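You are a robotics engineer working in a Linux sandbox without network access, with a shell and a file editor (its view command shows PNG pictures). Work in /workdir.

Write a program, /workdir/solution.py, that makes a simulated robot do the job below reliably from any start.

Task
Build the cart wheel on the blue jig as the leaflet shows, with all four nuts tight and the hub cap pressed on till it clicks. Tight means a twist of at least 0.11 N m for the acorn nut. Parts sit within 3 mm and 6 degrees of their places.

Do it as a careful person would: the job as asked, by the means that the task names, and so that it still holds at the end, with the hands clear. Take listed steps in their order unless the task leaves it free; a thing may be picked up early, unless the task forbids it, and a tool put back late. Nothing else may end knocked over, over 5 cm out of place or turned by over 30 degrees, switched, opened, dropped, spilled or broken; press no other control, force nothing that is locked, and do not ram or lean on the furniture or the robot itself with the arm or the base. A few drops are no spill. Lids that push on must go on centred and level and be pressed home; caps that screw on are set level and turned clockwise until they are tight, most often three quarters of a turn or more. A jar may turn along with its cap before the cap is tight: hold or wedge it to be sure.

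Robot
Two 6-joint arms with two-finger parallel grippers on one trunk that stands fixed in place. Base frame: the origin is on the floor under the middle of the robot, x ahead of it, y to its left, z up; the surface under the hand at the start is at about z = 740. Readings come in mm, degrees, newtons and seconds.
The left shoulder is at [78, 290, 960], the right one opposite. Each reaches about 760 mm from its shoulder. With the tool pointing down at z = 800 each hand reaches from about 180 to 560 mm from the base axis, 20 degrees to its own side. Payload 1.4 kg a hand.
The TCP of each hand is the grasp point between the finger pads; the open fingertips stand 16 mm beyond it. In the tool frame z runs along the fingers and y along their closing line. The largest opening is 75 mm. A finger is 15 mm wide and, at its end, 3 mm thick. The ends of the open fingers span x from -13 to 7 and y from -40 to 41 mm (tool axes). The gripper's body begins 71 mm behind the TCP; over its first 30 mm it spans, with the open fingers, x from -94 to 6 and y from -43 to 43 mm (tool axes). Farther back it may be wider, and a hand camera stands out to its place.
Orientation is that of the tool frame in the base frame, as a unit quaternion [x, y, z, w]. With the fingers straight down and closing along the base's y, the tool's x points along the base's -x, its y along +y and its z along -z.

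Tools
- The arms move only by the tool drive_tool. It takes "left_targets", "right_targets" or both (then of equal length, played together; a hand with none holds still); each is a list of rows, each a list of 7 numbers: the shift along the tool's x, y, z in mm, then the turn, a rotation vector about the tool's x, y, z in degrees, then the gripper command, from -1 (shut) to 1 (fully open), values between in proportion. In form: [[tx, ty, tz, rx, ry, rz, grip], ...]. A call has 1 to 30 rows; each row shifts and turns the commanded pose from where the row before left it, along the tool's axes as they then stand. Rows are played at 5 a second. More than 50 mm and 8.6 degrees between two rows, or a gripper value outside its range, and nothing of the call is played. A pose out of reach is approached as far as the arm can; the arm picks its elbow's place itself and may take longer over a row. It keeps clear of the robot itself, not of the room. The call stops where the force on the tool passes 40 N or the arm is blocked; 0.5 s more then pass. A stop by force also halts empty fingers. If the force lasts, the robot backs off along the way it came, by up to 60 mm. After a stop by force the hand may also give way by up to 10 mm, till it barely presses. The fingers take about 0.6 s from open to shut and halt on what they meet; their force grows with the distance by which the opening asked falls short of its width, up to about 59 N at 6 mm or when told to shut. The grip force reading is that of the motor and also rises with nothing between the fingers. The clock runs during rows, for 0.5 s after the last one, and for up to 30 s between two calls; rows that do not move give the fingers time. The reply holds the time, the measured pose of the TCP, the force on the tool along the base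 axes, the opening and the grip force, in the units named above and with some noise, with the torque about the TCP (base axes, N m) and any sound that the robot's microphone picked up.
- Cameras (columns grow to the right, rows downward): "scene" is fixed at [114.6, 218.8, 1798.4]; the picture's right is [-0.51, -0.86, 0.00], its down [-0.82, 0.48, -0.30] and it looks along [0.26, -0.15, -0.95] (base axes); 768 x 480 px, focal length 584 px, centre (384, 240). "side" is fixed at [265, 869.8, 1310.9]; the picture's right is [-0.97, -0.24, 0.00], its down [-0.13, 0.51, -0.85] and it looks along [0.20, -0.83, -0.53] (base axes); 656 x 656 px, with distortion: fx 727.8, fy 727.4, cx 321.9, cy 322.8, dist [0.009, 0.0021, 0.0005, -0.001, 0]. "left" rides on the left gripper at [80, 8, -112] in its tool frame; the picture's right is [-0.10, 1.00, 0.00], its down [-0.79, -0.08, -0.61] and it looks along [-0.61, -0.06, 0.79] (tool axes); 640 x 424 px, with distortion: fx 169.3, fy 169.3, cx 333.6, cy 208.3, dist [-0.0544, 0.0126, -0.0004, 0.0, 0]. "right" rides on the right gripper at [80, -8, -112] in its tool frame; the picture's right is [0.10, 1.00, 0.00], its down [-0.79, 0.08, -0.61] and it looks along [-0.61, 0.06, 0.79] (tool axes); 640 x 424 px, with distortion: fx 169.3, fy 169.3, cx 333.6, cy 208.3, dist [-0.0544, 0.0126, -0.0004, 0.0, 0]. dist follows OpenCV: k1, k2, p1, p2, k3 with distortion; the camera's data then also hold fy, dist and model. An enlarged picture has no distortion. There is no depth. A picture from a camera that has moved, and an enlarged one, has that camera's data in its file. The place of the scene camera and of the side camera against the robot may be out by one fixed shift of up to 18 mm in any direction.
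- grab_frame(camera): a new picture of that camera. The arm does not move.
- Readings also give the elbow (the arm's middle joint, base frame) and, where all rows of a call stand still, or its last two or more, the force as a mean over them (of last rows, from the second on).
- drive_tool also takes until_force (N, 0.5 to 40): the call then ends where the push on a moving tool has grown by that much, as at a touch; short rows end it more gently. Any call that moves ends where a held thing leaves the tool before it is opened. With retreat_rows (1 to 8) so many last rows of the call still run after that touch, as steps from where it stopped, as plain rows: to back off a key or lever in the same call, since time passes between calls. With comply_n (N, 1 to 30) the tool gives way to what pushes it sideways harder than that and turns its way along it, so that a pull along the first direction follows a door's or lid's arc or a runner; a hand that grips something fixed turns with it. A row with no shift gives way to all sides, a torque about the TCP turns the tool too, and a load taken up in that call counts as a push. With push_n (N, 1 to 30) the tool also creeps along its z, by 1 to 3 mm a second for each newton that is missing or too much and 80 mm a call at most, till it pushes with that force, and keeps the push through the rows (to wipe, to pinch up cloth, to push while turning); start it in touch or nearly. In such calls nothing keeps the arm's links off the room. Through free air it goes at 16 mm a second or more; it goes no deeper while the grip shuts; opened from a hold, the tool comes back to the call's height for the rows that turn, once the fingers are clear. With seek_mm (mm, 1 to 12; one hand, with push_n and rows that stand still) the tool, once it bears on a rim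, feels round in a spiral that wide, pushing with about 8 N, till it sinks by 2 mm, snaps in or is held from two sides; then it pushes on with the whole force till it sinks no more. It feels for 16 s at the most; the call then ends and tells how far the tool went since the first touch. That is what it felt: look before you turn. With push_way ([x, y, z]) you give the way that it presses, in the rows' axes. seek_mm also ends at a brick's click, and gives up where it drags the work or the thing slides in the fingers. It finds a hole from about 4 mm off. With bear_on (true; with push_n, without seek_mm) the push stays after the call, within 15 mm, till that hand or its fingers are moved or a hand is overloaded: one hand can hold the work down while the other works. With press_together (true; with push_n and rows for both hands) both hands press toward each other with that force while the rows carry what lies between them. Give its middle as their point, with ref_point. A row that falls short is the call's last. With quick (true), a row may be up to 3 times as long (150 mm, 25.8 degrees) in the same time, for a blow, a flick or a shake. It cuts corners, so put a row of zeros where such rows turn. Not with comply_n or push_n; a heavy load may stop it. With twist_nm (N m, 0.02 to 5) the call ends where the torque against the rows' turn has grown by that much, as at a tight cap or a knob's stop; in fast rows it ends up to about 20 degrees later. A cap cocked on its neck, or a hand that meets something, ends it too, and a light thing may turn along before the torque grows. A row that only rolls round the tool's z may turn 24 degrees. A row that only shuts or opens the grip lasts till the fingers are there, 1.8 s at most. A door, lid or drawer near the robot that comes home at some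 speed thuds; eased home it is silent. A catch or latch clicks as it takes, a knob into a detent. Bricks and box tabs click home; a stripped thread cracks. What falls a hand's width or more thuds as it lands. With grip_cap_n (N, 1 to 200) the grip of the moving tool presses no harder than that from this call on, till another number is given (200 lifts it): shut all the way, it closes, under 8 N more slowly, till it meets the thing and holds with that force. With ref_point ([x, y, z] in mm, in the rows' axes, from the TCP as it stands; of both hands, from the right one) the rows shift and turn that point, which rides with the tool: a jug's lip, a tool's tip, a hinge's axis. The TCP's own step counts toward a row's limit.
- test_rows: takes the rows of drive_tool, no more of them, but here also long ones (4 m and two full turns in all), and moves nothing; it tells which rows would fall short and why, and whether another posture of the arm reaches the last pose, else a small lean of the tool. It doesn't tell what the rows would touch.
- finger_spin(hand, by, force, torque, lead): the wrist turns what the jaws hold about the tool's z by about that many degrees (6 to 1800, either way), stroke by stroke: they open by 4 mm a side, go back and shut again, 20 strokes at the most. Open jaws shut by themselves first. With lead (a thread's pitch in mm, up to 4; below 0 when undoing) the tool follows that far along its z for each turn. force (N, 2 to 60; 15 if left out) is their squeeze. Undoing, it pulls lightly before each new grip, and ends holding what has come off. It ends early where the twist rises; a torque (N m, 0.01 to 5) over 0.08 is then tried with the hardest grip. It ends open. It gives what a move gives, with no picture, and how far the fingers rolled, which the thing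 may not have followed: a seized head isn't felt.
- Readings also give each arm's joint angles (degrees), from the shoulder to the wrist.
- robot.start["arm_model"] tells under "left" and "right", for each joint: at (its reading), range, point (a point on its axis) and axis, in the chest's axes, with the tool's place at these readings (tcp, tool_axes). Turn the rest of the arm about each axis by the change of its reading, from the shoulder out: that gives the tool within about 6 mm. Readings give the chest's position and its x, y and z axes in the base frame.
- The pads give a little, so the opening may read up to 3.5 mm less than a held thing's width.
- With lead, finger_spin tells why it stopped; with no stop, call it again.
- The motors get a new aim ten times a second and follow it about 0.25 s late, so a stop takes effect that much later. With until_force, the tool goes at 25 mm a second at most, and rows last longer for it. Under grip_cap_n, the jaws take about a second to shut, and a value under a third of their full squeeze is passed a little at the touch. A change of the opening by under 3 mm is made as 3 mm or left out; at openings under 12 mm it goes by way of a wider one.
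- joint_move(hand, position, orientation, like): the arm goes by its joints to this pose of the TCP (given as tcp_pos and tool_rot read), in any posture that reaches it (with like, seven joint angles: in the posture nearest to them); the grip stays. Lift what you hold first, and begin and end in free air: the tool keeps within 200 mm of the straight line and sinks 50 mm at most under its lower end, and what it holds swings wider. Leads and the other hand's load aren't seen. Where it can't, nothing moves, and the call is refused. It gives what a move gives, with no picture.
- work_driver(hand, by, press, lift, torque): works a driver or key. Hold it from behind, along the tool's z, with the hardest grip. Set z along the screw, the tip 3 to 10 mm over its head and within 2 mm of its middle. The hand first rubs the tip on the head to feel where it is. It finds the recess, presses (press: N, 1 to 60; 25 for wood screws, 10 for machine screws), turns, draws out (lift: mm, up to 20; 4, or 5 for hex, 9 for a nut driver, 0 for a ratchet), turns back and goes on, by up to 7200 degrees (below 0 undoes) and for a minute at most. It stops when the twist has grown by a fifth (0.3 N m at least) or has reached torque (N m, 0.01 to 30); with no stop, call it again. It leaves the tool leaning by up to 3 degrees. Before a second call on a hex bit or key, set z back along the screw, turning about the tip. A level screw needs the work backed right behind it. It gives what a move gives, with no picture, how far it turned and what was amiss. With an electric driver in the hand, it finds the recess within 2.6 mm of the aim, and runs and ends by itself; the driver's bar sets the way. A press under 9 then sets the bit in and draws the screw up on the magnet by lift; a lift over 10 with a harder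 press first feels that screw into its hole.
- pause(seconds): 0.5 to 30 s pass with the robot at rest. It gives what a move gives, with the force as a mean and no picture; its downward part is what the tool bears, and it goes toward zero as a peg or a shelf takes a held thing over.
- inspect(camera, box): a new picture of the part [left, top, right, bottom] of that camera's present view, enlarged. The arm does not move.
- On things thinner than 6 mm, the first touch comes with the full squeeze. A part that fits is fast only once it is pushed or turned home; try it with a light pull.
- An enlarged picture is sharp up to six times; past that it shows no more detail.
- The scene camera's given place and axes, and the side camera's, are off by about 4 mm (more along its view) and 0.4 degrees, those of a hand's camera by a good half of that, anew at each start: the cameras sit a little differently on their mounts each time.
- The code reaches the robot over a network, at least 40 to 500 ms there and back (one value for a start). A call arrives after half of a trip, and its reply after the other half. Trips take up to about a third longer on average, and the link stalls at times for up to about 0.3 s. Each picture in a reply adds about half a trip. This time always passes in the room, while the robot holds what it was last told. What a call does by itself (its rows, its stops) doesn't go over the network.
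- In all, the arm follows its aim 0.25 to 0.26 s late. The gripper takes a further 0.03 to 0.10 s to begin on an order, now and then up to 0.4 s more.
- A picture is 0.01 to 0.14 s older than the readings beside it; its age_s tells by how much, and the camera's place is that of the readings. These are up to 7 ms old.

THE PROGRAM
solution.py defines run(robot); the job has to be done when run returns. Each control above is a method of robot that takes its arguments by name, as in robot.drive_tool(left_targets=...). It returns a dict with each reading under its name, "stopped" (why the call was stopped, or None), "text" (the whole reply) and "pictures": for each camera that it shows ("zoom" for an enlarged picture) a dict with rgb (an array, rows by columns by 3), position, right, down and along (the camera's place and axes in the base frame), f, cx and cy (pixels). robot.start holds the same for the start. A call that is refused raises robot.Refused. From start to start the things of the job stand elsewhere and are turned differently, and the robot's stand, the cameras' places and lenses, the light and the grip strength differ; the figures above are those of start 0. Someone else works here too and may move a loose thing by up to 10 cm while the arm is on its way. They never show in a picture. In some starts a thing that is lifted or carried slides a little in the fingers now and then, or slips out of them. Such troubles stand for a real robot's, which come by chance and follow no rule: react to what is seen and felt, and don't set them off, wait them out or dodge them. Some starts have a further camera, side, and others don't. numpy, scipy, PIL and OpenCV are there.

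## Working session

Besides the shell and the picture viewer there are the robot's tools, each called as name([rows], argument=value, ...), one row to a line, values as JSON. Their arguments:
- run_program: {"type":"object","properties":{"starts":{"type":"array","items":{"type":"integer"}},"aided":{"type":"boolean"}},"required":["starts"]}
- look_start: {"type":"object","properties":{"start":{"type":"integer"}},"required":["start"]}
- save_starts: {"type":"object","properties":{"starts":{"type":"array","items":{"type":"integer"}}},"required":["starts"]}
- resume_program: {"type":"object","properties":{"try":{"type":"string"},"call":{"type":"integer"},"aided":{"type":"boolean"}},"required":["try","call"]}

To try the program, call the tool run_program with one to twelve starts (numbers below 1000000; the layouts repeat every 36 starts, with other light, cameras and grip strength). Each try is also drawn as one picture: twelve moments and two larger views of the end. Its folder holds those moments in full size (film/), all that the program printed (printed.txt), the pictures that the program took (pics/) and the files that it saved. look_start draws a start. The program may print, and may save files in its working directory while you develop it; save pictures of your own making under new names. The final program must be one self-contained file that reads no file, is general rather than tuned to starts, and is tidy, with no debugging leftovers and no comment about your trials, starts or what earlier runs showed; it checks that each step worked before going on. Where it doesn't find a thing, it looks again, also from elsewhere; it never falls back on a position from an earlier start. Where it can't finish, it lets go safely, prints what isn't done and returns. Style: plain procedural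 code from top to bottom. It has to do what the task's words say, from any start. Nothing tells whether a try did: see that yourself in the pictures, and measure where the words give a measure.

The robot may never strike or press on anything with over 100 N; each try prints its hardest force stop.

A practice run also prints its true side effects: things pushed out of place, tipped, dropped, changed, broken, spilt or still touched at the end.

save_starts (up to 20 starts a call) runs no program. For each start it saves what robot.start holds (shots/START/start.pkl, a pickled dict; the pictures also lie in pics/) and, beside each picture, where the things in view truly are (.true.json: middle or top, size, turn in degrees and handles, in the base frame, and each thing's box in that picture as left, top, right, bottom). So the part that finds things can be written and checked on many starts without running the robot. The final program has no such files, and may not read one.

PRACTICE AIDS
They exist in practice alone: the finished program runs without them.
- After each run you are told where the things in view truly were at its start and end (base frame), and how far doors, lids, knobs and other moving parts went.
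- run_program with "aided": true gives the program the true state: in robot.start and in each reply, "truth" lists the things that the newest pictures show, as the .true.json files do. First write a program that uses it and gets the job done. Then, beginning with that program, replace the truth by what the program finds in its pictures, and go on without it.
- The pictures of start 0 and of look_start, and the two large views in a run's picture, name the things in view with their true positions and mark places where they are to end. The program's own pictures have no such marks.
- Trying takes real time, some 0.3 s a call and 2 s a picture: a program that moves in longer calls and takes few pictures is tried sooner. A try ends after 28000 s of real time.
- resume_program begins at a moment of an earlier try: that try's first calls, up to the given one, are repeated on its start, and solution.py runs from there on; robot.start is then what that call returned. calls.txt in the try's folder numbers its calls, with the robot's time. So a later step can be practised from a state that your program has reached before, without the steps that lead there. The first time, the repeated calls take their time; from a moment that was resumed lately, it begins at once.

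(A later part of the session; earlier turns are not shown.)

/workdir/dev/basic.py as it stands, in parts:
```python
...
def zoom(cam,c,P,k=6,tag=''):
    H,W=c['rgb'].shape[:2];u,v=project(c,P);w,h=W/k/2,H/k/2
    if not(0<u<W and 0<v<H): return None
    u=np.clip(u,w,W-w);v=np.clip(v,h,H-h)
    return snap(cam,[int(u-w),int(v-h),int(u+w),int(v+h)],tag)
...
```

```bash
cd /workdir && ls runs | awk -F_ '$1>=46' | tr '\n' ' '; ./st 20; rm -rf /tmp/src_058; cp -r src /tmp/src_058; df -h /workdir | tail -1; nproc
```

```text
046_start0 046_start10 046_start11 046_start14 046_start16 046_start18 046_start2 046_start3 046_start4 046_start6 046_start7 046_start8 047_start0 048_start0 049_start0 050_start0 051_start0 052_start37 052_start39 052_start41 052_start42 052_start44 052_start45 052_start48 052_start49 052_start51 052_start52 052_start53 052_start55 053_start72 053_start75 053_start77 053_start80 053_start85 053_start90 054_start85 055_start41 056_start52 057_start52 /dev/vda        252G   16G   66G  19% /
2
```

run_program(starts=[108,110,112,115,118,119,122,126,109,113,121,125])

```text
start 108: the program ran to its end; ended at 2438 s after 1504 calls; force stops 0; side effects: none; picture: runs/058_start108/film.png
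truly, at the start (base frame, mm): 
truly, at the end (base frame, mm): red rim half middle [510.0, 25.0, 778.0], turned -91.0 degrees; white rim half middle [510.0, 25.0, 793.0], turned 0.0 degrees; ribbed cart tire middle [510.0, 26.0, 776.0], turned -85.0 degrees; flanged bearing middle [510.0, 25.0, 760.0], turned -157.0 degrees; flanged bearing middle [510.0, 25.0, 801.0], turned -70.0 degrees; brass spacer middle [510.0, 25.0, 780.0], turned -134.0 degrees; orange dust seal middle [510.0, 25.0, 811.0], turned -67.0 degrees; rim bolt middle [538.0, -3.0, 788.0], turned -95.0 degrees; yellow zinc washer middle [482.0, -3.0, 789.0], turned -130.0 degrees; rim bolt middle [482.0, -3.0, 788.0], turned -97.0 degrees; yellow zinc washer middle [481.0, 53.0, 789.0], turned -53.0 degrees; rim bolt middle [482.0, 53.0, 788.0], turned -38.0 degrees; yellow zinc washer middle [538.0, 53.0, 789.0], turned -48.0 degrees; rim bolt middle [538.0, 53.0, 788.0], turned -97.0 degrees; yellow zinc washer middle [538.0, -4.0, 789.0], turned -35.0 degrees; acorn nut middle [538.0, 53.0, 802.0], turned 125.0 degrees
the tyre hangs askew in the fingers

start 110: the program ran to its end; ended at 2517 s after 1476 calls; force stops 0; side effects: none; picture: runs/058_start110/film.png
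truly, at the start (base frame, mm): 
truly, at the end (base frame, mm): red rim half middle [510.0, 25.0, 778.0], turned -91.0 degrees; white rim half middle [511.0, 25.0, 793.0], turned -90.0 degrees; ribbed cart tire middle [510.0, 26.0, 776.0], turned -157.0 degrees; flanged bearing middle [510.0, 25.0, 760.0], turned 174.0 degrees; flanged bearing middle [510.0, 25.0, 801.0], turned -56.0 degrees; brass spacer middle [510.0, 25.0, 780.0], turned -135.0 degrees; orange dust seal middle [510.0, 25.0, 811.0], turned -52.0 degrees; rim bolt middle [538.0, -3.0, 788.0], turned -95.0 degrees; yellow zinc washer middle [539.0, 53.0, 789.0], turned -38.0 degrees; rim bolt middle [482.0, -3.0, 788.0], turned -98.0 degrees; yellow zinc washer middle [481.0, -3.0, 789.0], turned -125.0 degrees; rim bolt middle [482.0, 53.0, 788.0], turned -98.0 degrees; yellow zinc washer middle [482.0, 54.0, 789.0], turned -54.0 degrees; rim bolt middle [538.0, 53.0, 788.0], turned -97.0 degrees; yellow zinc washer middle [538.0, -4.0, 789.0], turned -33.0 degrees; acorn nut middle [538.0, -3.0, 802.0], turned 83.0 degrees

start 112: the program ran to its end; ended at 2482 s after 1515 calls; force stops 0; side effects: none; picture: runs/058_start112/film.png
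truly, at the start (base frame, mm): red rim half middle [383.0, -230.0, 766.0], turned -94.0 degrees; white rim half middle [573.0, -222.0, 748.0], turned -99.0 degrees; ribbed cart tire middle [418.0, 259.0, 761.0], turned -92.0 degrees; flanged bearing middle [351.0, 417.0, 746.0], turned -76.0 degrees; flanged bearing middle [567.0, 429.0, 746.0], turned -24.0 degrees; brass spacer middle [489.0, 406.0, 754.0], turned -116.0 degrees; orange dust seal middle [414.0, -413.0, 744.0], turned -79.0 degrees; rim bolt middle [461.0, 122.0, 751.0], turned -112.0 degrees; yellow zinc washer middle [592.0, 236.0, 758.0], turned -73.0 degrees; rim bolt middle [317.0, 71.0, 751.0], turned -93.0 degrees; yellow zinc washer middle [605.0, 195.0, 758.0], turned -73.0 degrees; rim bolt middle [395.0, -74.0, 751.0], turned -93.0 degrees; yellow zinc washer middle [617.0, 155.0, 758.0], turned -73.0 degrees; rim bolt middle [384.0, -127.0, 751.0], turned -63.0 degrees; yellow zinc washer middle [630.0, 115.0, 758.0], turned -73.0 degrees; acorn nut middle [446.0, -344.0, 751.0], turned -15.0 degrees
truly, at the end (base frame, mm): red rim half middle [510.0, 25.0, 778.0], turned -90.0 degrees; white rim half middle [511.0, 25.0, 793.0], turned -89.0 degrees; ribbed cart tire middle [511.0, 25.0, 776.0], turned -96.0 degrees; flanged bearing middle [510.0, 25.0, 760.0], turned -143.0 degrees; flanged bearing middle [510.0, 25.0, 801.0], turned -71.0 degrees; brass spacer middle [510.0, 25.0, 780.0], turned -165.0 degrees; orange dust seal middle [510.0, 25.0, 812.0], turned -39.0 degrees; rim bolt middle [482.0, 53.0, 788.0], turned -98.0 degrees; yellow zinc washer middle [539.0, -3.0, 789.0], turned -77.0 degrees; rim bolt middle [538.0, -3.0, 788.0], turned -97.0 degrees; yellow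 zinc washer middle [538.0, 53.0, 789.0], turned -17.0 degrees; rim bolt middle [482.0, -3.0, 788.0], turned -98.0 degrees; yellow zinc washer middle [482.0, -3.0, 789.0], turned -7.0 degrees; rim bolt middle [538.0, 53.0, 788.0], turned -37.0 degrees; yellow zinc washer middle [482.0, 54.0, 789.0], turned -54.0 degrees; acorn nut middle [538.0, -3.0, 802.0], turned 83.0 degrees

start 115: the program ran to its end; ended at 2305 s after 1452 calls; force stops 0; side effects: none; picture: runs/058_start115/film.png
truly, at the start (base frame, mm): red rim half middle [413.0, -191.0, 766.0], turned -97.0 degrees; white rim half middle [588.0, -178.0, 748.0], turned -98.0 degrees; ribbed cart tire middle [426.0, 261.0, 761.0], turned -80.0 degrees; flanged bearing middle [322.0, 460.0, 746.0], turned -90.0 degrees; flanged bearing middle [415.0, 448.0, 746.0], turned -26.0 degrees; brass spacer middle [633.0, 437.0, 754.0], turned -96.0 degrees; orange dust seal middle [369.0, -380.0, 744.0], turned -61.0 degrees; rim bolt middle [339.0, 105.0, 751.0], turned -103.0 degrees; yellow zinc washer middle [636.0, 335.0, 758.0], turned -86.0 degrees; rim bolt middle [421.0, 115.0, 751.0], turned -105.0 degrees; yellow zinc washer middle [639.0, 293.0, 758.0], turned -86.0 degrees; rim bolt middle [334.0, 71.0, 751.0], turned -127.0 degrees; yellow zinc washer middle [642.0, 251.0, 758.0], turned -86.0 degrees; rim bolt middle [337.0, -86.0, 751.0], turned -118.0 degrees; yellow zinc washer middle [645.0, 209.0, 758.0], turned -86.0 degrees; acorn nut middle [323.0, -333.0, 751.0], turned -20.0 degrees
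truly, at the end (base frame, mm): red rim half middle [510.0, 25.0, 778.0], turned -90.0 degrees; white rim half middle [511.0, 25.0, 793.0], turned -89.0 degrees; ribbed cart tire middle [510.0, 25.0, 776.0], turned -87.0 degrees; flanged bearing middle [510.0, 25.0, 760.0], turned -171.0 degrees; flanged bearing middle [510.0, 25.0, 801.0], turned -82.0 degrees; brass spacer middle [510.0, 25.0, 780.0], turned -140.0 degrees; orange dust seal middle [510.0, 25.0, 811.0], turned -9.0 degrees; rim bolt middle [482.0, -3.0, 788.0], turned -98.0 degrees; yellow zinc washer middle [538.0, -4.0, 789.0], turned 150.0 degrees; rim bolt middle [482.0, 53.0, 788.0], turned -97.0 degrees; yellow zinc washer middle [538.0, 53.0, 789.0], turned -39.0 degrees; rim bolt middle [538.0, 53.0, 788.0], turned -157.0 degrees; yellow zinc washer middle [482.0, -3.0, 789.0], turned -6.0 degrees; rim bolt middle [538.0, -3.0, 788.0], turned -157.0 degrees; yellow zinc washer middle [481.0, 54.0, 789.0], turned -59.0 degrees; acorn nut middle [538.0, -3.0, 802.0], turned 141.0 degrees

start 118: the program ran to its end; ended at 2336 s after 1509 calls; force stops 0; side effects: none; picture: runs/058_start118/film.png
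truly, at the start (base frame, mm): red rim half middle [402.0, -172.0, 766.0], turned -86.0 degrees; white rim half middle [600.0, -162.0, 748.0], turned -55.0 degrees; ribbed cart tire middle [448.0, 277.0, 761.0], turned -95.0 degrees; flanged bearing middle [378.0, 459.0, 746.0], turned -62.0 degrees; flanged bearing middle [444.0, 441.0, 746.0], turned -6.0 degrees; brass spacer middle [542.0, 475.0, 754.0], turned -63.0 degrees; orange dust seal middle [355.0, -376.0, 744.0], turned -70.0 degrees; rim bolt middle [394.0, 76.0, 751.0], turned -72.0 degrees; yellow zinc washer middle [641.0, 250.0, 758.0], turned -74.0 degrees; rim bolt middle [472.0, 132.0, 751.0], turned -86.0 degrees; yellow zinc washer middle [653.0, 210.0, 758.0], turned -74.0 degrees; rim bolt middle [358.0, 17.0, 751.0], turned -91.0 degrees; yellow zinc washer middle [665.0, 169.0, 758.0], turned -74.0 degrees; rim bolt middle [402.0, 19.0, 751.0], turned -94.0 degrees; yellow zinc washer middle [676.0, 129.0, 758.0], turned -74.0 degrees; acorn nut middle [434.0, -337.0, 751.0], turned -34.0 degrees
truly, at the end (base frame, mm): red rim half middle [510.0, 25.0, 778.0], turned -90.0 degrees; white rim half middle [510.0, 25.0, 793.0], turned 1.0 degrees; ribbed cart tire middle [510.0, 25.0, 776.0], turned -96.0 degrees; flanged bearing middle [510.0, 25.0, 760.0], turned -132.0 degrees; flanged bearing middle [510.0, 25.0, 801.0], turned -62.0 degrees; brass spacer middle [510.0, 25.0, 780.0], turned -112.0 degrees; orange dust seal middle [510.0, 25.0, 811.0], turned -19.0 degrees; rim bolt middle [538.0, 53.0, 788.0], turned -97.0 degrees; yellow zinc washer middle [538.0, -4.0, 789.0], turned -24.0 degrees; rim bolt middle [482.0, 53.0, 788.0], turned -96.0 degrees; yellow zinc washer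 middle [538.0, 54.0, 789.0], turned -33.0 degrees; rim bolt middle [538.0, -3.0, 788.0], turned -97.0 degrees; yellow zinc washer middle [481.0, -3.0, 789.0], turned -22.0 degrees; rim bolt middle [482.0, -3.0, 788.0], turned -98.0 degrees; yellow zinc washer middle [482.0, 54.0, 789.0], turned -44.0 degrees; acorn nut middle [538.0, 53.0, 802.0], turned 65.0 degrees

start 119: the program ran to its end; ended at 2239 s after 1451 calls; force stops 0; side effects: none; picture: runs/058_start119/film.png
truly, at the start (base frame, mm): red rim half middle [421.0, -223.0, 766.0], turned -83.0 degrees; white rim half middle [587.0, -217.0, 748.0], turned -88.0 degrees; ribbed cart tire middle [434.0, 262.0, 761.0], turned -98.0 degrees; flanged bearing middle [349.0, 421.0, 746.0], turned -87.0 degrees; flanged bearing middle [506.0, 444.0, 746.0], turned 19.0 degrees; brass spacer middle [617.0, 381.0, 754.0], turned -121.0 degrees; orange dust seal middle [405.0, -354.0, 744.0], turned -106.0 degrees; rim bolt middle [318.0, -24.0, 751.0], turned -95.0 degrees; yellow zinc washer middle [627.0, 215.0, 758.0], turned -94.0 degrees; rim bolt middle [414.0, 20.0, 751.0], turned -57.0 degrees; yellow zinc washer middle [624.0, 173.0, 758.0], turned -94.0 degrees; rim bolt middle [397.0, -106.0, 751.0], turned -51.0 degrees; yellow zinc washer middle [621.0, 131.0, 758.0], turned -94.0 degrees; rim bolt middle [371.0, -20.0, 751.0], turned -81.0 degrees; yellow zinc washer middle [618.0, 89.0, 758.0], turned -94.0 degrees; acorn nut middle [456.0, -345.0, 751.0], turned -21.0 degrees
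truly, at the end (base frame, mm): red rim half middle [510.0, 25.0, 778.0], turned -90.0 degrees; white rim half middle [511.0, 25.0, 793.0], turned -89.0 degrees; ribbed cart tire middle [510.0, 25.0, 776.0], turned -86.0 degrees; flanged bearing middle [510.0, 25.0, 760.0], turned -155.0 degrees; flanged bearing middle [510.0, 25.0, 802.0], turned -37.0 degrees; brass spacer middle [510.0, 25.0, 780.0], turned -164.0 degrees; orange dust seal middle [510.0, 25.0, 812.0], turned -63.0 degrees; rim bolt middle [538.0, -3.0, 788.0], turned -97.0 degrees; yellow zinc washer middle [481.0, 53.0, 789.0], turned -53.0 degrees; rim bolt middle [482.0, 53.0, 788.0], turned -98.0 degrees; yellow zinc washer middle [481.0, -4.0, 789.0], turned -41.0 degrees; rim bolt middle [482.0, -3.0, 788.0], turned -38.0 degrees; yellow zinc washer middle [538.0, 53.0, 789.0], turned -40.0 degrees; rim bolt middle [538.0, 53.0, 788.0], turned -97.0 degrees; yellow zinc washer middle [539.0, -4.0, 789.0], turned -64.0 degrees; acorn nut middle [482.0, -3.0, 802.0], turned 87.0 degrees

start 122: the program ran to its end; ended at 2392 s after 1537 calls; force stops 0; side effects: none; picture: runs/058_start122/film.png
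truly, at the start (base frame, mm): 
truly, at the end (base frame, mm): red rim half middle [510.0, 75.0, 778.0], turned -90.0 degrees; white rim half middle [511.0, 75.0, 793.0], turned -91.0 degrees; ribbed cart tire middle [511.0, 75.0, 776.0], turned -89.0 degrees; flanged bearing middle [510.0, 75.0, 760.0], turned -163.0 degrees; flanged bearing middle [510.0, 75.0, 802.0], turned -55.0 degrees; brass spacer middle [510.0, 75.0, 780.0], turned -157.0 degrees; orange dust seal middle [510.0, 75.0, 812.0], turned -29.0 degrees; rim bolt middle [482.0, 47.0, 788.0], turned -98.0 degrees; yellow zinc washer middle [481.0, 104.0, 789.0], turned -177.0 degrees; rim bolt middle [482.0, 103.0, 788.0], turned -98.0 degrees; yellow zinc washer middle [481.0, 47.0, 789.0], turned -134.0 degrees; rim bolt middle [538.0, 103.0, 788.0], turned -97.0 degrees; yellow zinc washer middle [538.0, 103.0, 789.0], turned -144.0 degrees; rim bolt middle [538.0, 47.0, 788.0], turned -96.0 degrees; yellow zinc washer middle [537.0, 46.0, 789.0], turned -31.0 degrees; acorn nut middle [538.0, 47.0, 802.0], turned 141.0 degrees
the red rim half has slipped out of the fingers

start 126: the program ran to its end; ended at 2538 s after 1556 calls; force stops 1, the hardest at 40 N; side effects: none; picture: runs/058_start126/film.png
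truly, at the start (base frame, mm): red rim half middle [387.0, -181.0, 766.0], turned -85.0 degrees; white rim half middle [560.0, -208.0, 748.0], turned -92.0 degrees; ribbed cart tire middle [439.0, 262.0, 761.0], turned -80.0 degrees; flanged bearing middle [382.0, 445.0, 746.0], turned -64.0 degrees; flanged bearing middle [469.0, 426.0, 746.0], turned 23.0 degrees; brass spacer middle [559.0, 432.0, 754.0], turned -91.0 degrees; orange dust seal middle [382.0, -387.0, 744.0], turned -111.0 degrees; rim bolt middle [395.0, 41.0, 751.0], turned -115.0 degrees; yellow zinc washer middle [604.0, 291.0, 758.0], turned -77.0 degrees; rim bolt middle [325.0, 30.0, 751.0], turned -70.0 degrees; yellow zinc washer middle [614.0, 250.0, 758.0], turned -77.0 degrees; rim bolt middle [328.0, -41.0, 751.0], turned -71.0 degrees; yellow zinc washer middle [623.0, 209.0, 758.0], turned -77.0 degrees; rim bolt middle [357.0, -79.0, 751.0], turned -74.0 degrees; yellow zinc washer middle [633.0, 168.0, 758.0], turned -77.0 degrees; acorn nut middle [525.0, -364.0, 751.0], turned 6.0 degrees
truly, at the end (base frame, mm): red rim half middle [510.0, 25.0, 778.0], turned -90.0 degrees; white rim half middle [510.0, 24.0, 793.0], turned -89.0 degrees; ribbed cart tire middle [510.0, 25.0, 776.0], turned -151.0 degrees; flanged bearing middle [510.0, 25.0, 760.0], turned -128.0 degrees; flanged bearing middle [510.0, 25.0, 801.0], turned -26.0 degrees; brass spacer middle [510.0, 25.0, 780.0], turned -139.0 degrees; orange dust seal middle [510.0, 25.0, 811.0], turned -56.0 degrees; rim bolt middle [482.0, 53.0, 788.0], turned -98.0 degrees; yellow zinc washer middle [539.0, -4.0, 789.0], turned 25.0 degrees; rim bolt middle [538.0, 53.0, 788.0], turned -37.0 degrees; yellow zinc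 washer middle [538.0, 54.0, 789.0], turned -39.0 degrees; rim bolt middle [538.0, -3.0, 788.0], turned -97.0 degrees; yellow zinc washer middle [482.0, -4.0, 789.0], turned -5.0 degrees; rim bolt middle [482.0, -3.0, 788.0], turned -97.0 degrees; yellow zinc washer middle [482.0, 53.0, 789.0], turned -59.0 degrees; acorn nut middle [482.0, 53.0, 802.0], turned 31.0 degrees

start 109: the program ran to its end; ended at 2656 s after 1558 calls; force stops 0; side effects: none; picture: runs/058_start109/film.png
truly, at the start (base frame, mm): red rim half middle [421.0, -203.0, 766.0], turned -92.0 degrees; white rim half middle [633.0, -236.0, 748.0], turned -94.0 degrees; ribbed cart tire middle [442.0, 274.0, 761.0], turned -95.0 degrees; flanged bearing middle [349.0, 461.0, 746.0], turned -104.0 degrees; flanged bearing middle [537.0, 448.0, 746.0], turned -11.0 degrees; brass spacer middle [615.0, 463.0, 754.0], turned -91.0 degrees; orange dust seal middle [404.0, -345.0, 744.0], turned -88.0 degrees; rim bolt middle [397.0, 26.0, 751.0], turned -107.0 degrees; yellow zinc washer middle [624.0, 265.0, 758.0], turned -83.0 degrees; rim bolt middle [351.0, 27.0, 751.0], turned -72.0 degrees; yellow zinc washer middle [628.0, 223.0, 758.0], turned -83.0 degrees; rim bolt middle [381.0, 97.0, 751.0], turned -79.0 degrees; yellow zinc washer middle [633.0, 181.0, 758.0], turned -83.0 degrees; rim bolt middle [486.0, -96.0, 751.0], turned -93.0 degrees; yellow zinc washer middle [638.0, 140.0, 758.0], turned -83.0 degrees; acorn nut middle [457.0, -306.0, 751.0], turned -21.0 degrees
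truly, at the end (base frame, mm): red rim half middle [510.0, 25.0, 778.0], turned -91.0 degrees; white rim half middle [511.0, 25.0, 793.0], turned -89.0 degrees; ribbed cart tire middle [510.0, 25.0, 776.0], turned -151.0 degrees; flanged bearing middle [510.0, 25.0, 760.0], turned -176.0 degrees; flanged bearing middle [510.0, 25.0, 801.0], turned -65.0 degrees; brass spacer middle [510.0, 25.0, 780.0], turned -149.0 degrees; orange dust seal middle [510.0, 25.0, 812.0], turned -40.0 degrees; rim bolt middle [482.0, -3.0, 788.0], turned -98.0 degrees; yellow zinc washer middle [539.0, -4.0, 789.0], turned -28.0 degrees; rim bolt middle [538.0, -3.0, 788.0], turned -97.0 degrees; yellow zinc washer middle [538.0, 53.0, 789.0], turned -15.0 degrees; rim bolt middle [538.0, 53.0, 788.0], turned -92.0 degrees; yellow zinc washer middle [482.0, -4.0, 789.0], turned -32.0 degrees; rim bolt middle [482.0, 53.0, 788.0], turned -98.0 degrees; yellow zinc washer middle [482.0, 54.0, 789.0], turned -57.0 degrees; acorn nut middle [538.0, -3.0, 802.0], turned 57.0 degrees

start 113: the program ran to its end; ended at 2428 s after 1501 calls; force stops 0; side effects: none; picture: runs/058_start113/film.png
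truly, at the start (base frame, mm): red rim half middle [414.0, -186.0, 766.0], turned -81.0 degrees; white rim half middle [599.0, -214.0, 748.0], turned -105.0 degrees; ribbed cart tire middle [434.0, 271.0, 761.0], turned -82.0 degrees; flanged bearing middle [392.0, 484.0, 746.0], turned -81.0 degrees; flanged bearing middle [513.0, 457.0, 746.0], turned -36.0 degrees; brass spacer middle [629.0, 364.0, 754.0], turned -100.0 degrees; orange dust seal middle [342.0, -356.0, 744.0], turned -112.0 degrees; rim bolt middle [404.0, 11.0, 751.0], turned -96.0 degrees; yellow zinc washer middle [639.0, 239.0, 758.0], turned -85.0 degrees; rim bolt middle [344.0, 42.0, 751.0], turned -65.0 degrees; yellow zinc washer middle [643.0, 197.0, 758.0], turned -85.0 degrees; rim bolt middle [343.0, -22.0, 751.0], turned -117.0 degrees; yellow zinc washer middle [646.0, 155.0, 758.0], turned -85.0 degrees; rim bolt middle [387.0, -24.0, 751.0], turned -96.0 degrees; yellow zinc washer middle [649.0, 113.0, 758.0], turned -85.0 degrees; acorn nut middle [477.0, -297.0, 751.0], turned -4.0 degrees
truly, at the end (base frame, mm): red rim half middle [510.0, 25.0, 778.0], turned -91.0 degrees; white rim half middle [511.0, 25.0, 793.0], turned -90.0 degrees; ribbed cart tire middle [510.0, 25.0, 776.0], turned -79.0 degrees; flanged bearing middle [510.0, 25.0, 760.0], turned -153.0 degrees; flanged bearing middle [510.0, 25.0, 801.0], turned -86.0 degrees; brass spacer middle [510.0, 25.0, 780.0], turned -138.0 degrees; orange dust seal middle [510.0, 25.0, 811.0], turned -69.0 degrees; rim bolt middle [482.0, 53.0, 788.0], turned -98.0 degrees; yellow zinc washer middle [538.0, -3.0, 789.0], turned -34.0 degrees; rim bolt middle [538.0, 53.0, 788.0], turned -37.0 degrees; yellow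 zinc washer middle [538.0, 53.0, 789.0], turned -31.0 degrees; rim bolt middle [538.0, -3.0, 788.0], turned -96.0 degrees; yellow zinc washer middle [482.0, 53.0, 789.0], turned -54.0 degrees; rim bolt middle [482.0, -3.0, 788.0], turned -98.0 degrees; yellow zinc washer middle [481.0, -3.0, 789.0], turned -24.0 degrees; acorn nut middle [482.0, -3.0, 802.0], turned 90.0 degrees

start 121: the program ran to its end; ended at 3001 s after 1502 calls; force stops 0; side effects: none; picture: runs/058_start121/film.png
truly, at the start (base frame, mm): red rim half middle [406.0, -217.0, 766.0], turned -90.0 degrees; white rim half middle [589.0, -148.0, 748.0], turned -69.0 degrees; ribbed cart tire middle [456.0, 272.0, 761.0], turned -81.0 degrees; flanged bearing middle [376.0, 445.0, 746.0], turned -65.0 degrees; flanged bearing middle [452.0, 458.0, 746.0], turned -5.0 degrees; brass spacer middle [515.0, 428.0, 754.0], turned -62.0 degrees; orange dust seal middle [342.0, -324.0, 744.0], turned -92.0 degrees; rim bolt middle [338.0, 89.0, 751.0], turned -121.0 degrees; yellow zinc washer middle [629.0, 195.0, 758.0], turned -81.0 degrees; rim bolt middle [374.0, 124.0, 751.0], turned -89.0 degrees; yellow zinc washer middle [636.0, 154.0, 758.0], turned -81.0 degrees; rim bolt middle [373.0, -34.0, 751.0], turned -82.0 degrees; yellow zinc washer middle [642.0, 112.0, 758.0], turned -81.0 degrees; rim bolt middle [399.0, 19.0, 751.0], turned -59.0 degrees; yellow zinc washer middle [649.0, 71.0, 758.0], turned -81.0 degrees; acorn nut middle [462.0, -313.0, 751.0], turned -14.0 degrees
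truly, at the end (base frame, mm): red rim half middle [510.0, 25.0, 778.0], turned -91.0 degrees; white rim half middle [511.0, 25.0, 793.0], turned -89.0 degrees; ribbed cart tire middle [510.0, 25.0, 776.0], turned -142.0 degrees; flanged bearing middle [510.0, 25.0, 760.0], turned -134.0 degrees; flanged bearing middle [510.0, 25.0, 801.0], turned -55.0 degrees; brass spacer middle [510.0, 25.0, 780.0], turned -113.0 degrees; orange dust seal middle [510.0, 25.0, 811.0], turned -40.0 degrees; rim bolt middle [538.0, -3.0, 788.0], turned -157.0 degrees; yellow zinc washer middle [538.0, 53.0, 789.0], turned -41.0 degrees; rim bolt middle [482.0, -3.0, 788.0], turned -98.0 degrees; yellow zinc washer middle [482.0, -3.0, 789.0], turned -34.0 degrees; rim bolt middle [539.0, 53.0, 788.0], turned -91.0 degrees; yellow zinc washer middle [481.0, 54.0, 789.0], turned -54.0 degrees; rim bolt middle [482.0, 53.0, 788.0], turned -37.0 degrees; yellow zinc washer middle [538.0, -4.0, 789.0], turned -79.0 degrees; acorn nut middle [482.0, -3.0, 802.0], turned 146.0 degrees
the white rim half has slipped out of the fingers

start 125: the program ran to its end; ended at 2624 s after 1504 calls; force stops 0; side effects: none; picture: runs/058_start125/film.png
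truly, at the start (base frame, mm): red rim half middle [403.0, -188.0, 766.0], turned -86.0 degrees; white rim half middle [610.0, -152.0, 748.0], turned -87.0 degrees; ribbed cart tire middle [427.0, 274.0, 761.0], turned -96.0 degrees; flanged bearing middle [344.0, 435.0, 746.0], turned -85.0 degrees; flanged bearing middle [500.0, 475.0, 746.0], turned -29.0 degrees; brass spacer middle [594.0, 329.0, 754.0], turned -77.0 degrees; orange dust seal middle [429.0, -313.0, 744.0], turned -64.0 degrees; rim bolt middle [334.0, 88.0, 751.0], turned -92.0 degrees; yellow zinc washer middle [594.0, 273.0, 758.0], turned -96.0 degrees; rim bolt middle [399.0, -6.0, 751.0], turned -79.0 degrees; yellow zinc washer middle [590.0, 232.0, 758.0], turned -96.0 degrees; rim bolt middle [410.0, -47.0, 751.0], turned -118.0 degrees; yellow zinc washer middle [585.0, 190.0, 758.0], turned -96.0 degrees; rim bolt middle [323.0, 23.0, 751.0], turned -117.0 degrees; yellow zinc washer middle [581.0, 148.0, 758.0], turned -96.0 degrees; acorn nut middle [374.0, -302.0, 751.0], turned 1.0 degrees
truly, at the end (base frame, mm): red rim half middle [510.0, 25.0, 778.0], turned -91.0 degrees; white rim half middle [510.0, 24.0, 793.0], turned -90.0 degrees; ribbed cart tire middle [510.0, 25.0, 776.0], turned -105.0 degrees; flanged bearing middle [510.0, 25.0, 760.0], turned -160.0 degrees; flanged bearing middle [510.0, 25.0, 801.0], turned -82.0 degrees; brass spacer middle [510.0, 25.0, 780.0], turned -115.0 degrees; orange dust seal middle [510.0, 26.0, 812.0], turned -27.0 degrees; rim bolt middle [538.0, 53.0, 788.0], turned -97.0 degrees; yellow zinc washer middle [481.0, 53.0, 789.0], turned 164.0 degrees; rim bolt middle [482.0, -3.0, 788.0], turned -98.0 degrees; yellow zinc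 washer middle [481.0, -4.0, 789.0], turned 176.0 degrees; rim bolt middle [482.0, 53.0, 788.0], turned -98.0 degrees; yellow zinc washer middle [538.0, 53.0, 789.0], turned 7.0 degrees; rim bolt middle [538.0, -3.0, 788.0], turned -97.0 degrees; yellow zinc washer middle [538.0, -4.0, 789.0], turned -77.0 degrees; acorn nut middle [538.0, -3.0, 802.0], turned 83.0 degrees
the washer has slipped out of the fingers
```

```bash
cd /workdir; python dev/stats.py 058; for d in runs/058_*; do echo "== $d"; grep -hE "TROUBLE|WASHER False|UNSURE|PUT BACK|SLIP|JUMP|AGAIN|stopped in|heard|failed" $d/log.txt | cut -c1-150 | head -20; done
```

```text
== bolt 48 find 0.47/0.88/1.00 hand 0.67/0.92/1.00 rest 0.69/0.82/0.91 z -0.07/0.04/0.14 time 50/81 enter 2/3 push 0/1 press 0/0 lost ['108:97', '118:113']
      112:201 hand 0.75 [ 2.9 0.3 -2.2 0.1 -0.6 -0.2]
      126:176 hand 0.68 [ 1.1 2.5 -2.2 0.8 -0.3 0.8]
== lower bearing 12 find 0.85/0.92/0.96 hand 0.62/0.92/0.94 rest 0.82/0.85/0.87 z 0.30/0.36/0.57 time 76/106 enter 2/2 push 13/13 press 0/0 lost []
== spacer 12 find 0.75/0.89/0.97 hand 0.65/0.78/0.93 rest 0.79/0.82/0.87 z -0.32/-0.17/-0.06 time 58/78 enter 1/2 push 1/7 press 0/0 lost ['122:281']
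== red rim half 12 find 0.84/0.94/0.97 hand 0.82/0.85/0.95 rest 0.90/0.93/0.96 z 0.02/0.17/0.34 time 50/74 enter 2/2 push 1/7 press 0/0 lost []
== upper bearing 12 find 0.89/0.94/0.97 hand 0.86/0.90/0.94 rest 0.84/0.90/0.97 z 4.28/5.82/7.58 time 88/111 enter 2/3 push 13/16 press 1/1 lost []
== tyre 12 find 0.83/0.95/0.99 hand 0.37/0.95/0.99 rest 0.84/0.94/0.97 z -0.65/-0.20/0.13 time 50/77 enter 2/2 push 1/1 press 0/0 lost ['115:438']
      108:456 hand 0.37 [ 0. 0. 0. 0. -0. -0.]
      108:474 hand 0.55 [10.3 3.3 0.1 4.7 -4.5 0.7]
      109:448 hand 0.96 [ 3.7 -2.2 0.8 0. 0.1 0. ]
      110:480 hand 0.64 [10.5 -4.1 0.3 -1.4 -4.7 0. ]
      112:490 hand 0.97 [ 3.1 1.3 0.1 -1. -0. 0. ]
      113:462 hand 0.95 [ 6. 2.4 -0.8 1.6 -3.5 0. ]
      115:451 hand 0.99 [ 4.3 1.6 0.9 0.1 0. -0. ]
      118:502 hand 0.97 [ 5.2 2.6 0.7 1.3 -0.3 -0. ]
      119:476 hand 0.95 [ 5.8 3. -4.1 3. -3.9 0.3]
      121:480 hand 0.82 [ 4.3 -2.3 2. 0.3 -0.7 0. ]
      122:481 hand 0.79 [ 3.9 2.1 0.2 1.4 -0. -0. ]
      125:443 hand 0.97 [5. 2.2 1.5 0.6 0.2 0. ]
      126:444 hand 0.98 [ 6.6 -3.2 1.1 -0.6 -3.2 0. ]
== white rim half 12 find 0.88/0.92/0.95 hand 0.72/0.94/0.97 rest 0.89/0.94/0.97 z -0.28/-0.21/4.19 time 59/135 enter 2/2 push 1/1 press 0/1 lost []
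      108:518 hand 0.95 [ 0.1 -4. -3.8 0.9 1.9 -3.4]
      109:487 hand 0.93 [-0.7 2.5 -4.8 -1.4 3.2 1.6]
      110:520 hand 0.95 [ 2.4 -3. -6.2 -2.4 3.2 -3.2]
      112:530 hand 0.95 [-0.3 3.6 -5. -0.9 3.1 2.9]
      113:508 hand 0.94 [-0.8 2.7 -5.5 -1. 3.7 1.4]
      115:490 hand 0.96 [-0.1 3. -4.3 -1.2 2.4 2.5]
      118:542 hand 0.94 [-2.6 -7.4 -2.7 1.4 1. -7.1]
      119:509 hand 0.94 [-0.4 3.9 -3.1 -0.4 1.8 3.6]
      121:551 hand 0.72 [ 3.7 -3.5 -4.9 -1.2 3. -3.6]
      122:528 hand 0.97 [-0.1 2.7 -3.9 -1.9 2.2 3.6]
      125:513 hand 0.95 [ 1.9 -2.6 -4. -1.6 1.8 -1. ]
      126:514 hand 0.93 [ 2.6 -2.6 -3.5 -0.4 2.1 -4.7]
== washer 48 find 0.74/0.89/0.98 hand 0.75/0.91/1.00 rest 0.63/0.88/1.00 z -1.11/-0.18/0.37 time 54/114 enter 1/3 push 1/4 press 0/0 lost []
      115:606 hand 0.89 [-0. -0. 3.3 0.3 0.2 0. ]
      118:708 rest 0.8 [-0.6 0.8 -1.1 -0.2 -0.6 -3. ]
      122:557 hand 0.78 [ 2.5 -5.3 -0.3 0. 0.1 -0. ]
== nut 48 find 0.50/0.76/0.93 hand 0.37/0.73/0.89 rest 0.70/0.78/0.86 z 6.10/6.77/7.18 time 332/394 enter 1/4 push 0/0 press 0/0 lost ['109:1075', '113:1220']
      115:845 hand 0.65 [-2.6 1.5 0.7 -0.7 -1.1 -0.3]
      122:1276 hand 0.62 [-2.5 -1.1 1.6 0.3 -0.4 -1.4]
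      126:1251 hand 0.37 [-0. -0. 0. -0. 0. 0.]
== seal 12 find 0.81/0.95/1.00 hand 0.67/0.77/0.84 rest 0.84/0.92/0.96 z -0.09/0.33/0.86 time 65/92 enter 2/2 push 4/13 press 0/0 lost []
      112:1420 hand 0.67 [ 3.1 -0.7 1.4 -0.2 0.1 -0. ]
== cap 12 find 0.72/0.98/1.00 hand 0.64/0.99/1.00 rest 0.89/0.94/0.99 z 1.27/1.33/1.46 time 74/85 enter 1/2 push 1/1 press 1/1 lost []
      109:1522 hand 1.0 [ 3.5 -0.4 1.6 -0.2 -1.7 0. ]
== runs/058_start108
[97|151s] find_again failed 0.12
[125|198s]    JUMP [0.55 0.43 2.35] 53.70
[127|198s]    AGAIN [ 0.4   0.12  2.01 -0.11  0.75  0.15]
[131|203s]    JUMP [2.4  1.56 6.23] 53.10
[133|203s]    AGAIN [ 3.08  1.72  6.57  0.33 -0.01 -0.65]
[300|421s]    JUMP [ 1.14 -0.73  2.43] 76.71
[426|590s]    JUMP [ 1.3 -0.8  3.8] 71.73
[456|634s] PUT BACK the tyre hangs askew in the fingers
[708|981s]    JUMP [1.18 0.27 2.13] 110.27
[1498|2425s]    >> heard: snap
== runs/058_start109
[285|423s]    JUMP [ 1.69 -1.04  2.2 ] 71.89
[642|948s]    JUMP [ 2.07 -1.58  3.63] 54.67
[644|948s]    AGAIN [ 0.73 -0.22  2.42  0.32  0.38  1.88]
[645|952s]    JUMP [ 0.31 -0.21  3.28] 53.79
[647|952s]    AGAIN [ 0.76 -0.35  6.14  0.43  0.82  1.83]
[651|958s]    JUMP [ 1.79 -1.2   2.93] 54.82
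[1075|1752s] find_again failed 0.00
[1473|2533s]    AGAIN [ 0.92  1.38  1.48 -0.11  0.32 -0.06]
[1552|2642s]    >> heard: snap
== runs/058_start110
[326|493s]    JUMP [ 1.78 -1.16  1.89] 69.84
[448|666s]    JUMP [ 1.81 -1.18  3.12] 66.21
[1470|2503s]    >> heard: snap
== runs/058_start112
[325|474s]    JUMP [ 1.44 -0.29  3.13] 78.52
[457|650s]    JUMP [ 2.18 -0.38  5.17] 74.87
[1454|2392s]    JUMP [1.72 1.52 3.37] 60.94
[1509|2469s]    >> heard: snap
== runs/058_start113
[303|432s]    JUMP [ 0.99 -0.49  2.29] 76.06
[431|595s]    JUMP [ 1.23 -0.51  2.75] 72.88
[655|904s]    JUMP [ 1.71 -1.33  2.42] 56.54
[657|904s]    AGAIN [ 0.44 -0.76  2.89  0.41 -0.16 -0.71]
[658|907s]    JUMP [-0.2   0.15  2.4 ] 56.03
[660|907s]    AGAIN [ 0.53 -0.82  5.45  0.45  0.43 -0.73]
[664|913s]    JUMP [ 1.79 -1.2   2.58] 56.57
[666|913s]    AGAIN [ 1.71 -0.55  0.97  0.52 -0.85 -0.73]
[1220|1934s] find_again failed 0.44
[1445|2344s]    JUMP [0.5  0.54 1.95] 56.31
[1495|2415s]    >> heard: snap
== runs/058_start115
[193|258s]    JUMP [ 0.87 -0.44  2.77] 67.99
[280|370s]    JUMP [ 1.05 -0.71  3.26] 76.99
[416|546s]    JUMP [ 1.3  -0.77  4.21] 74.06
[438|578s] find_again failed 0.16
[635|832s]    JUMP [ 0.66 -0.37  2.19] 85.96
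[1446|2292s]    >> heard: snap
== runs/058_start118
[113|173s] find_again failed 0.11
[332|457s]    JUMP [ 1.29 -0.78  1.93] 72.81
[422|565s]    JUMP [1.29 0.36 2.  ] 60.89
[468|619s]    JUMP [ 1.69 -1.13  3.1 ] 68.28
[1503|2324s]    >> heard: snap
== runs/058_start119
[319|429s]    JUMP [ 1.62 -1.19  2.5 ] 67.48
[442|578s]    JUMP [ 1.03 -0.87  1.84] 66.32
[1445|2226s]    >> heard: snap
== runs/058_start121
[312|574s]    JUMP [ 1.82 -1.29  3.42] 71.19
[449|803s]    JUMP [ 1.74 -1.01  3.35] 69.30
[528|938s]    >> stopped in row 6 (right hand): the held thing left the tool; the commanded pose is now the measured one
[528|938s] SLIP [ 599.05 -150.12  782.38]
[1496|2986s]    >> heard: snap
== runs/058_start122
[273|371s]    JUMP [ 1.72 -1.46  0.45] 73.22
[281|382s] find_again failed 0.01
[334|457s]    >> stopped in row 4 (right hand): the held thing left the tool; the commanded pose is now the measured one
[334|457s] SLIP [ 403.   -129.06  846.27]
[444|585s]    JUMP [ 1.23 -1.74  1.12] 73.10
[1531|2379s]    >> heard: snap
== runs/058_start125
[281|433s]    JUMP [ 0.86 -0.14  2.53] 77.38
[413|621s]    JUMP [ 1.08 -0.35  3.37] 74.22
[653|984s]    >> stopped in row 4 (left hand): the held thing left the tool; the commanded pose is now the measured one
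[653|984s] SLIP [581.42 256.41 785.28]
[1498|2610s]    >> heard: snap
== runs/058_start126
[285|424s]    JUMP [ 2.04 -1.52  2.72] 70.38
[412|595s]    >> stopped in row 3 (left hand): the force on the tool passed its limit at 40 N (the readings are from after the stop); the commanded po
[1497|2448s]    JUMP [ 2.49 -0.86  4.61] 62.60
[1550|2525s]    >> heard: snap
```

```bash
cd /workdir && W=200 ./lg 058_start126 | awk -F'[[|]' '$2>=395 && $2<=445' | cut -c1-220; for d in runs/058_*; do grep -h "PRESSED cap" $d/log.txt; done; for d in runs/058_*; do grep -B4 "lifted True" $d/log.txt | grep stroke | awk '{printf "%s/%s/%s ", $5,$6,$7} END {print ""}'; done
```

```text
[396|576s] sight 310 [('red', 0.79, 309), ('upp', 0.85, 215)] [0.08 0.02 -0.02 0.13 -0.24 0.] [-0.69 0.06 -0.29] [0.17 -0.27 -0.35]
[396|576s] enter [-0.02 0.24 15.6 0.46 -0.19 -1.66] [-0.3 0.5 4.9]
[399|580s] sight 312 [('red', 0.83, 310), ('upp', 0.84, 215)] [0.05 0.01 -0.04 0.02 0.09 -0.] [-0.26 0.06 -0.36] [-0.01 0.01 0.14]
[399|580s] lead 1 [0.55 -0.09 12.67 0.37 -0.38 -1.6] [-0.4 1.2 7.1]
[402|583s] sight 314 [('red', 0.8, 313), ('upp', 0.86, 214)] [0.05 0.01 -0.04 -0.01 0.14 -0.] [-0.83 -0.03 -0.14] [0.03 -0.09 -0.12]
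[402|583s] lead 4 [0.82 -0.28 11.65 0.37 -0.41 -1.61] [1. -0.7 10.8]
[405|586s] sight 316 [('red', 0.81, 307), ('upp', 0.82, 212)] [0.57 0.15 -0.35 0.08 -0.31 0.] [-0.26 -0.15 0.06] [0.11 0.09 -0.17]
[405|586s] lead 7 [1.37 -0.51 8.65 0.16 -0.86 -1.57] [2.2 -1.2 13.6]
[408|589s] sight 318 [('red', 0.8, 311), ('upp', 0.84, 214)] [-0.27 -0.08 0.18 -0.06 0.17 -0.] [-0.83 0.01 -0.63] [-0.06 0.04 0.13]
[408|589s] lead 10 [1.22 -0.4 8.67 0.29 -0.63 -1.6] [-4.7 2.5 12.5]
[411|593s] sight 320 [('red', 0.79, 311), ('upp', 0.84, 209)] [0.16 0.05 -0.07 0.02 -0.14 0.] [-0.76 -0.28 -0.35] [0.25 0.17 -0.22]
[411|593s] lead 13 [1.25 -0.44 8.57 0.24 -0.71 -1.6] [-2.6 1.3 16.1]
[412|595s] >> stopped in row 3 (left hand): the force on the tool passed its limit at 40 N (the readings are from after the stop); the commanded pose is now the measured one
[414|595s] sight 322 [('red', 0.8, 313), ('upp', 0.84, 148)] [-0.47 -0.13 0.3 0.01 0.07 -0.] [2.51 0.14 1.72] [-0.54 -0.19 -0.11]
[414|595s] lead 16 [0.81 -0.08 4.68 0.39 -0.47 -1.65] [-0.8 -0.7 2.8]
[419|602s] sight 324 [('red', 0.86, 332), ('upp', 0.91, 230)] [-0.87 -0.07 -0.13 0.26 0.21 -0.] [1.23 -0.13 0.45] [0.21 -0.09 0.1]
[419|602s] RESTS upper bearing [0.28 0.27 5.09 0.64 -0.56 -1.57] 0.91
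[422|605s] sight 326 [('red', 0.81, 301), ('upp', 0.88, 228)] [-0.01 0.03 0.11 -0.21 0.25 -0.] [-0.98 -0.22 -0.84] [-0.19 -0.04 -0.05]
[426|613s] press 5.00 [-2.24 0.76 -0.47 0.86 0.45 -0.27] [-0.4 0.1 11.8]
[427|615s] press 10.00 [-3.43 1.65 -2.99 0.97 0.58 -0.3] [-0.2 0.4 13.9]
[428|617s] press 15.00 [-4.61 2.6 -6.64 1.22 0.83 -0.35] [-0.7 1.7 17.5]
[429|620s] press 20.00 [-7.54 4.51 -9.95 1.56 1.36 -0.38] [-1.2 0.2 23.]
[433|624s] sight 328 [('red', 0.82, 310), ('upp', 0.91, 192)] [-0.05 -0.27 -5. -0.65 -0.36 -0.] [1.01 0.41 0.63] [-0.08 -0.28 -0.24]
[433|624s] PRESSED upper bearing [0.08 0.21 0.2 -0.02 0. -1.57] 0.91
[433|624s] CHECKPOINT 8 real 930 cpu 75
[433|624s] STEP 8 ('tyre', (0, 0))
[433|624s] grasp tyre ((-1.9597415914839005), 'left', (-20), 12, -1)
[435|630s] find_again tyre 0.94 178 [1.18 -2.01 -1.41 0.2 0.22 -0.]
[435|630s] grasp tyre ((-1.9666011320067978), 'left', (-20), 12, -1)
[437|632s] find_again tyre 0.96 182 [-0.68 -0.68 0.34 0.16 0.28 0.]
[439|634s] find_again tyre 0.94 162 [-0.13 -0.18 -0.13 0.11 0.44 0.]
[441|637s] at grasp [0.11 -0.82 0.7]
[442|639s] closed 38.90 [-0.15 0.19 0.6] [1.4 0.8 -0.3]
[444|641s] in hand 38.20 0.98 155 [6.64 -3.22 1.07 -0.56 -3.2 0.01] [0.2 -0.3 -6.5]
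[1502|2429s] PRESSED cap [-0.35  0.34  0.26 -0.03 -0.05  0.98] 0.97
[1556|2646s] PRESSED cap [ 0.25  0.44  0.14  0.13 -0.23 -1.  ] 0.96
[1474|2507s] PRESSED cap [ 0.03  0.14  0.17 -0.31 -0.07  1.29] 0.97
[1513|2473s] PRESSED cap [-0.19 -0.14  0.23 -0.16 -0.12 -2.92] 0.97
[1499|2419s] PRESSED cap [-0.14  0.16  0.22 -0.07 -0.08  1.51] 0.98
[1450|2296s] PRESSED cap [-0.49 -0.12  0.32 -0.3   0.05  1.95] 0.98
[1507|2327s] PRESSED cap [-0.26 -0.27  0.05 -0.05  0.06 -1.5 ] 0.96
[1449|2230s] PRESSED cap [-0.12  0.09  0.21 -0.02 -0.07  0.22] 0.98
[1500|2990s] PRESSED cap [ 0.09 -0.18  0.33 -0.32 -0.05  0.07] 0.98
[1535|2383s] PRESSED cap [-0.11 -0.51  0.23 -0.02 -0.27  2.2 ] 0.94
[1502|2614s] PRESSED cap [-0.11 -0.04  0.13 -0.21 -0.06 -0.23] 0.97
[1554|2529s] PRESSED cap [-0.05  0.27  0.06  0.06  0.01  6.99] 0.94
13.10/0.30/0.35 13.10/0.41/0.45 13.10/0.45/0.46 13.10/0.45/0.51 13.10/0.47/0.51 13.10/0.49/0.52 13.10/0.51/0.53 13.10/0.48/0.50 
13.20/0.55/0.63 13.20/0.59/0.66 13.00/0.37/0.38 13.00/0.38/0.46 13.00/0.34/0.40 13.20/0.44/0.46 13.00/0.52/0.53 13.20/0.53/0.54 
13.00/0.40/0.48 13.00/0.43/0.46 13.00/0.43/0.44 13.00/0.44/0.54 13.00/0.42/0.45 13.30/0.47/0.49 13.00/0.40/0.40 13.30/0.38/0.41 
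12.90/0.30/0.36 12.90/0.35/0.39 12.90/0.42/0.43 12.90/0.48/0.52 12.90/0.37/0.40 12.90/0.36/0.38 12.90/0.44/0.44 12.90/0.50/0.52 
13.00/0.42/0.49 13.00/0.42/0.45 13.00/0.44/0.45 12.80/0.50/0.53 13.00/0.35/0.38 13.30/0.35/0.36 13.00/0.42/0.43 13.00/0.45/0.46 
12.90/0.33/0.35 12.90/0.40/0.43 13.10/0.36/0.37 12.90/0.37/0.40 13.10/0.49/0.52 13.10/0.53/0.55 12.90/0.42/0.43 13.10/0.39/0.41 
13.10/0.41/0.50 13.10/0.44/0.48 13.10/0.44/0.44 13.10/0.49/0.55 13.10/0.46/0.48 13.10/0.50/0.52 13.10/0.40/0.40 13.10/0.44/0.46 
12.90/0.36/0.40 12.90/0.44/0.48 12.90/0.37/0.38 13.40/0.42/0.54 13.30/0.45/0.48 13.10/0.48/0.50 13.30/0.55/0.56 13.30/0.52/0.54 
13.00/0.37/0.41 13.30/0.39/0.42 13.00/0.49/0.51 13.10/0.49/0.58 13.00/0.45/0.47 13.30/0.51/0.54 13.30/0.38/0.38 13.30/0.43/0.45 
12.80/0.28/0.38 12.80/0.39/0.41 12.80/0.44/0.49 13.20/0.46/0.50 13.20/0.47/0.50 13.20/0.52/0.54 12.80/0.48/0.49 12.80/0.52/0.56 
13.00/0.33/0.37 13.10/0.38/0.42 13.20/0.43/0.44 13.20/0.43/0.47 13.10/0.51/0.57 13.10/0.56/0.60 13.10/0.56/0.57 13.20/0.59/0.60 
13.00/0.42/0.45 13.00/0.46/0.49 13.00/0.44/0.46 13.00/0.52/0.59 13.00/0.45/0.48 12.80/0.49/0.50 13.20/0.49/0.51 13.20/0.51/0.53 
```

View /workdir/runs/058_start126/film.png

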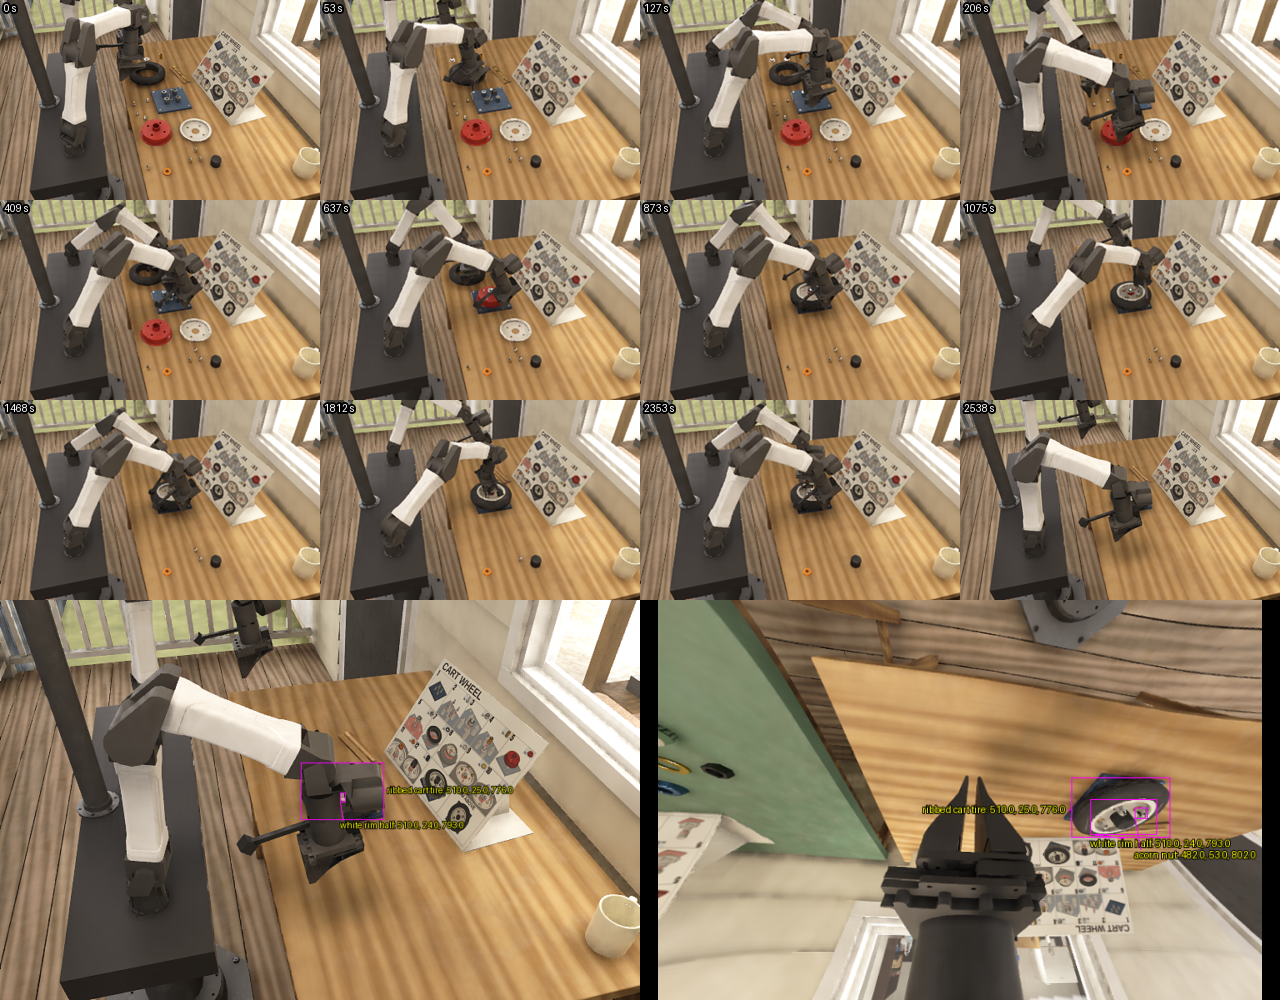

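```bash
cd /workdir && ls runs/001_start0/pics runs/003_start1/pics 2>/dev/null | head -40; ls
```

```text
runs/001_start0/pics:
000_left.json
000_left.png
000_right.json
000_right.png
000_scene.json
000_scene.png
000_side.json
000_side.png

runs/003_start1/pics:
000_left.json
000_left.png
000_right.json
000_right.png
000_scene.json
000_scene.png
000_side.json
000_side.png
001_zoom.json
001_zoom.png
002_zoom.json
002_zoom.png
003_zoom.json
003_zoom.png
004_zoom.json
004_zoom.png
005_zoom.json
005_zoom.png
006_zoom.json
006_zoom.png
007_zoom.json
007_zoom.png
008_zoom.json
008_zoom.png
009_zoom.json
009_zoom.png
010_zoom.json
010_zoom.png
011_zoom.json
__pycache__
build.sh
dev
final.sh
lg
pics
runs
sheet.py
shots
solution.py
src
st
start0
v
```

```bash
cd /workdir && python -c "
import cv2,glob,numpy as np
fs=sorted(glob.glob('runs/003_start1/pics/*zoom.png'))[:16]
ims=[cv2.resize(cv2.imread(f),(400,270)) for f in fs]
for i,im in enumerate(ims): cv2.putText(im,fs[i][-12:-9],(3,16),0,.6,(0,255,255),2)
while len(ims)%4: ims.append(ims[0]*0)
cv2.imwrite('v/a.png',np.vstack([np.hstack(ims[i:i+4]) for i in range(0,len(ims),4)]))"
```

```text
(no output)
```

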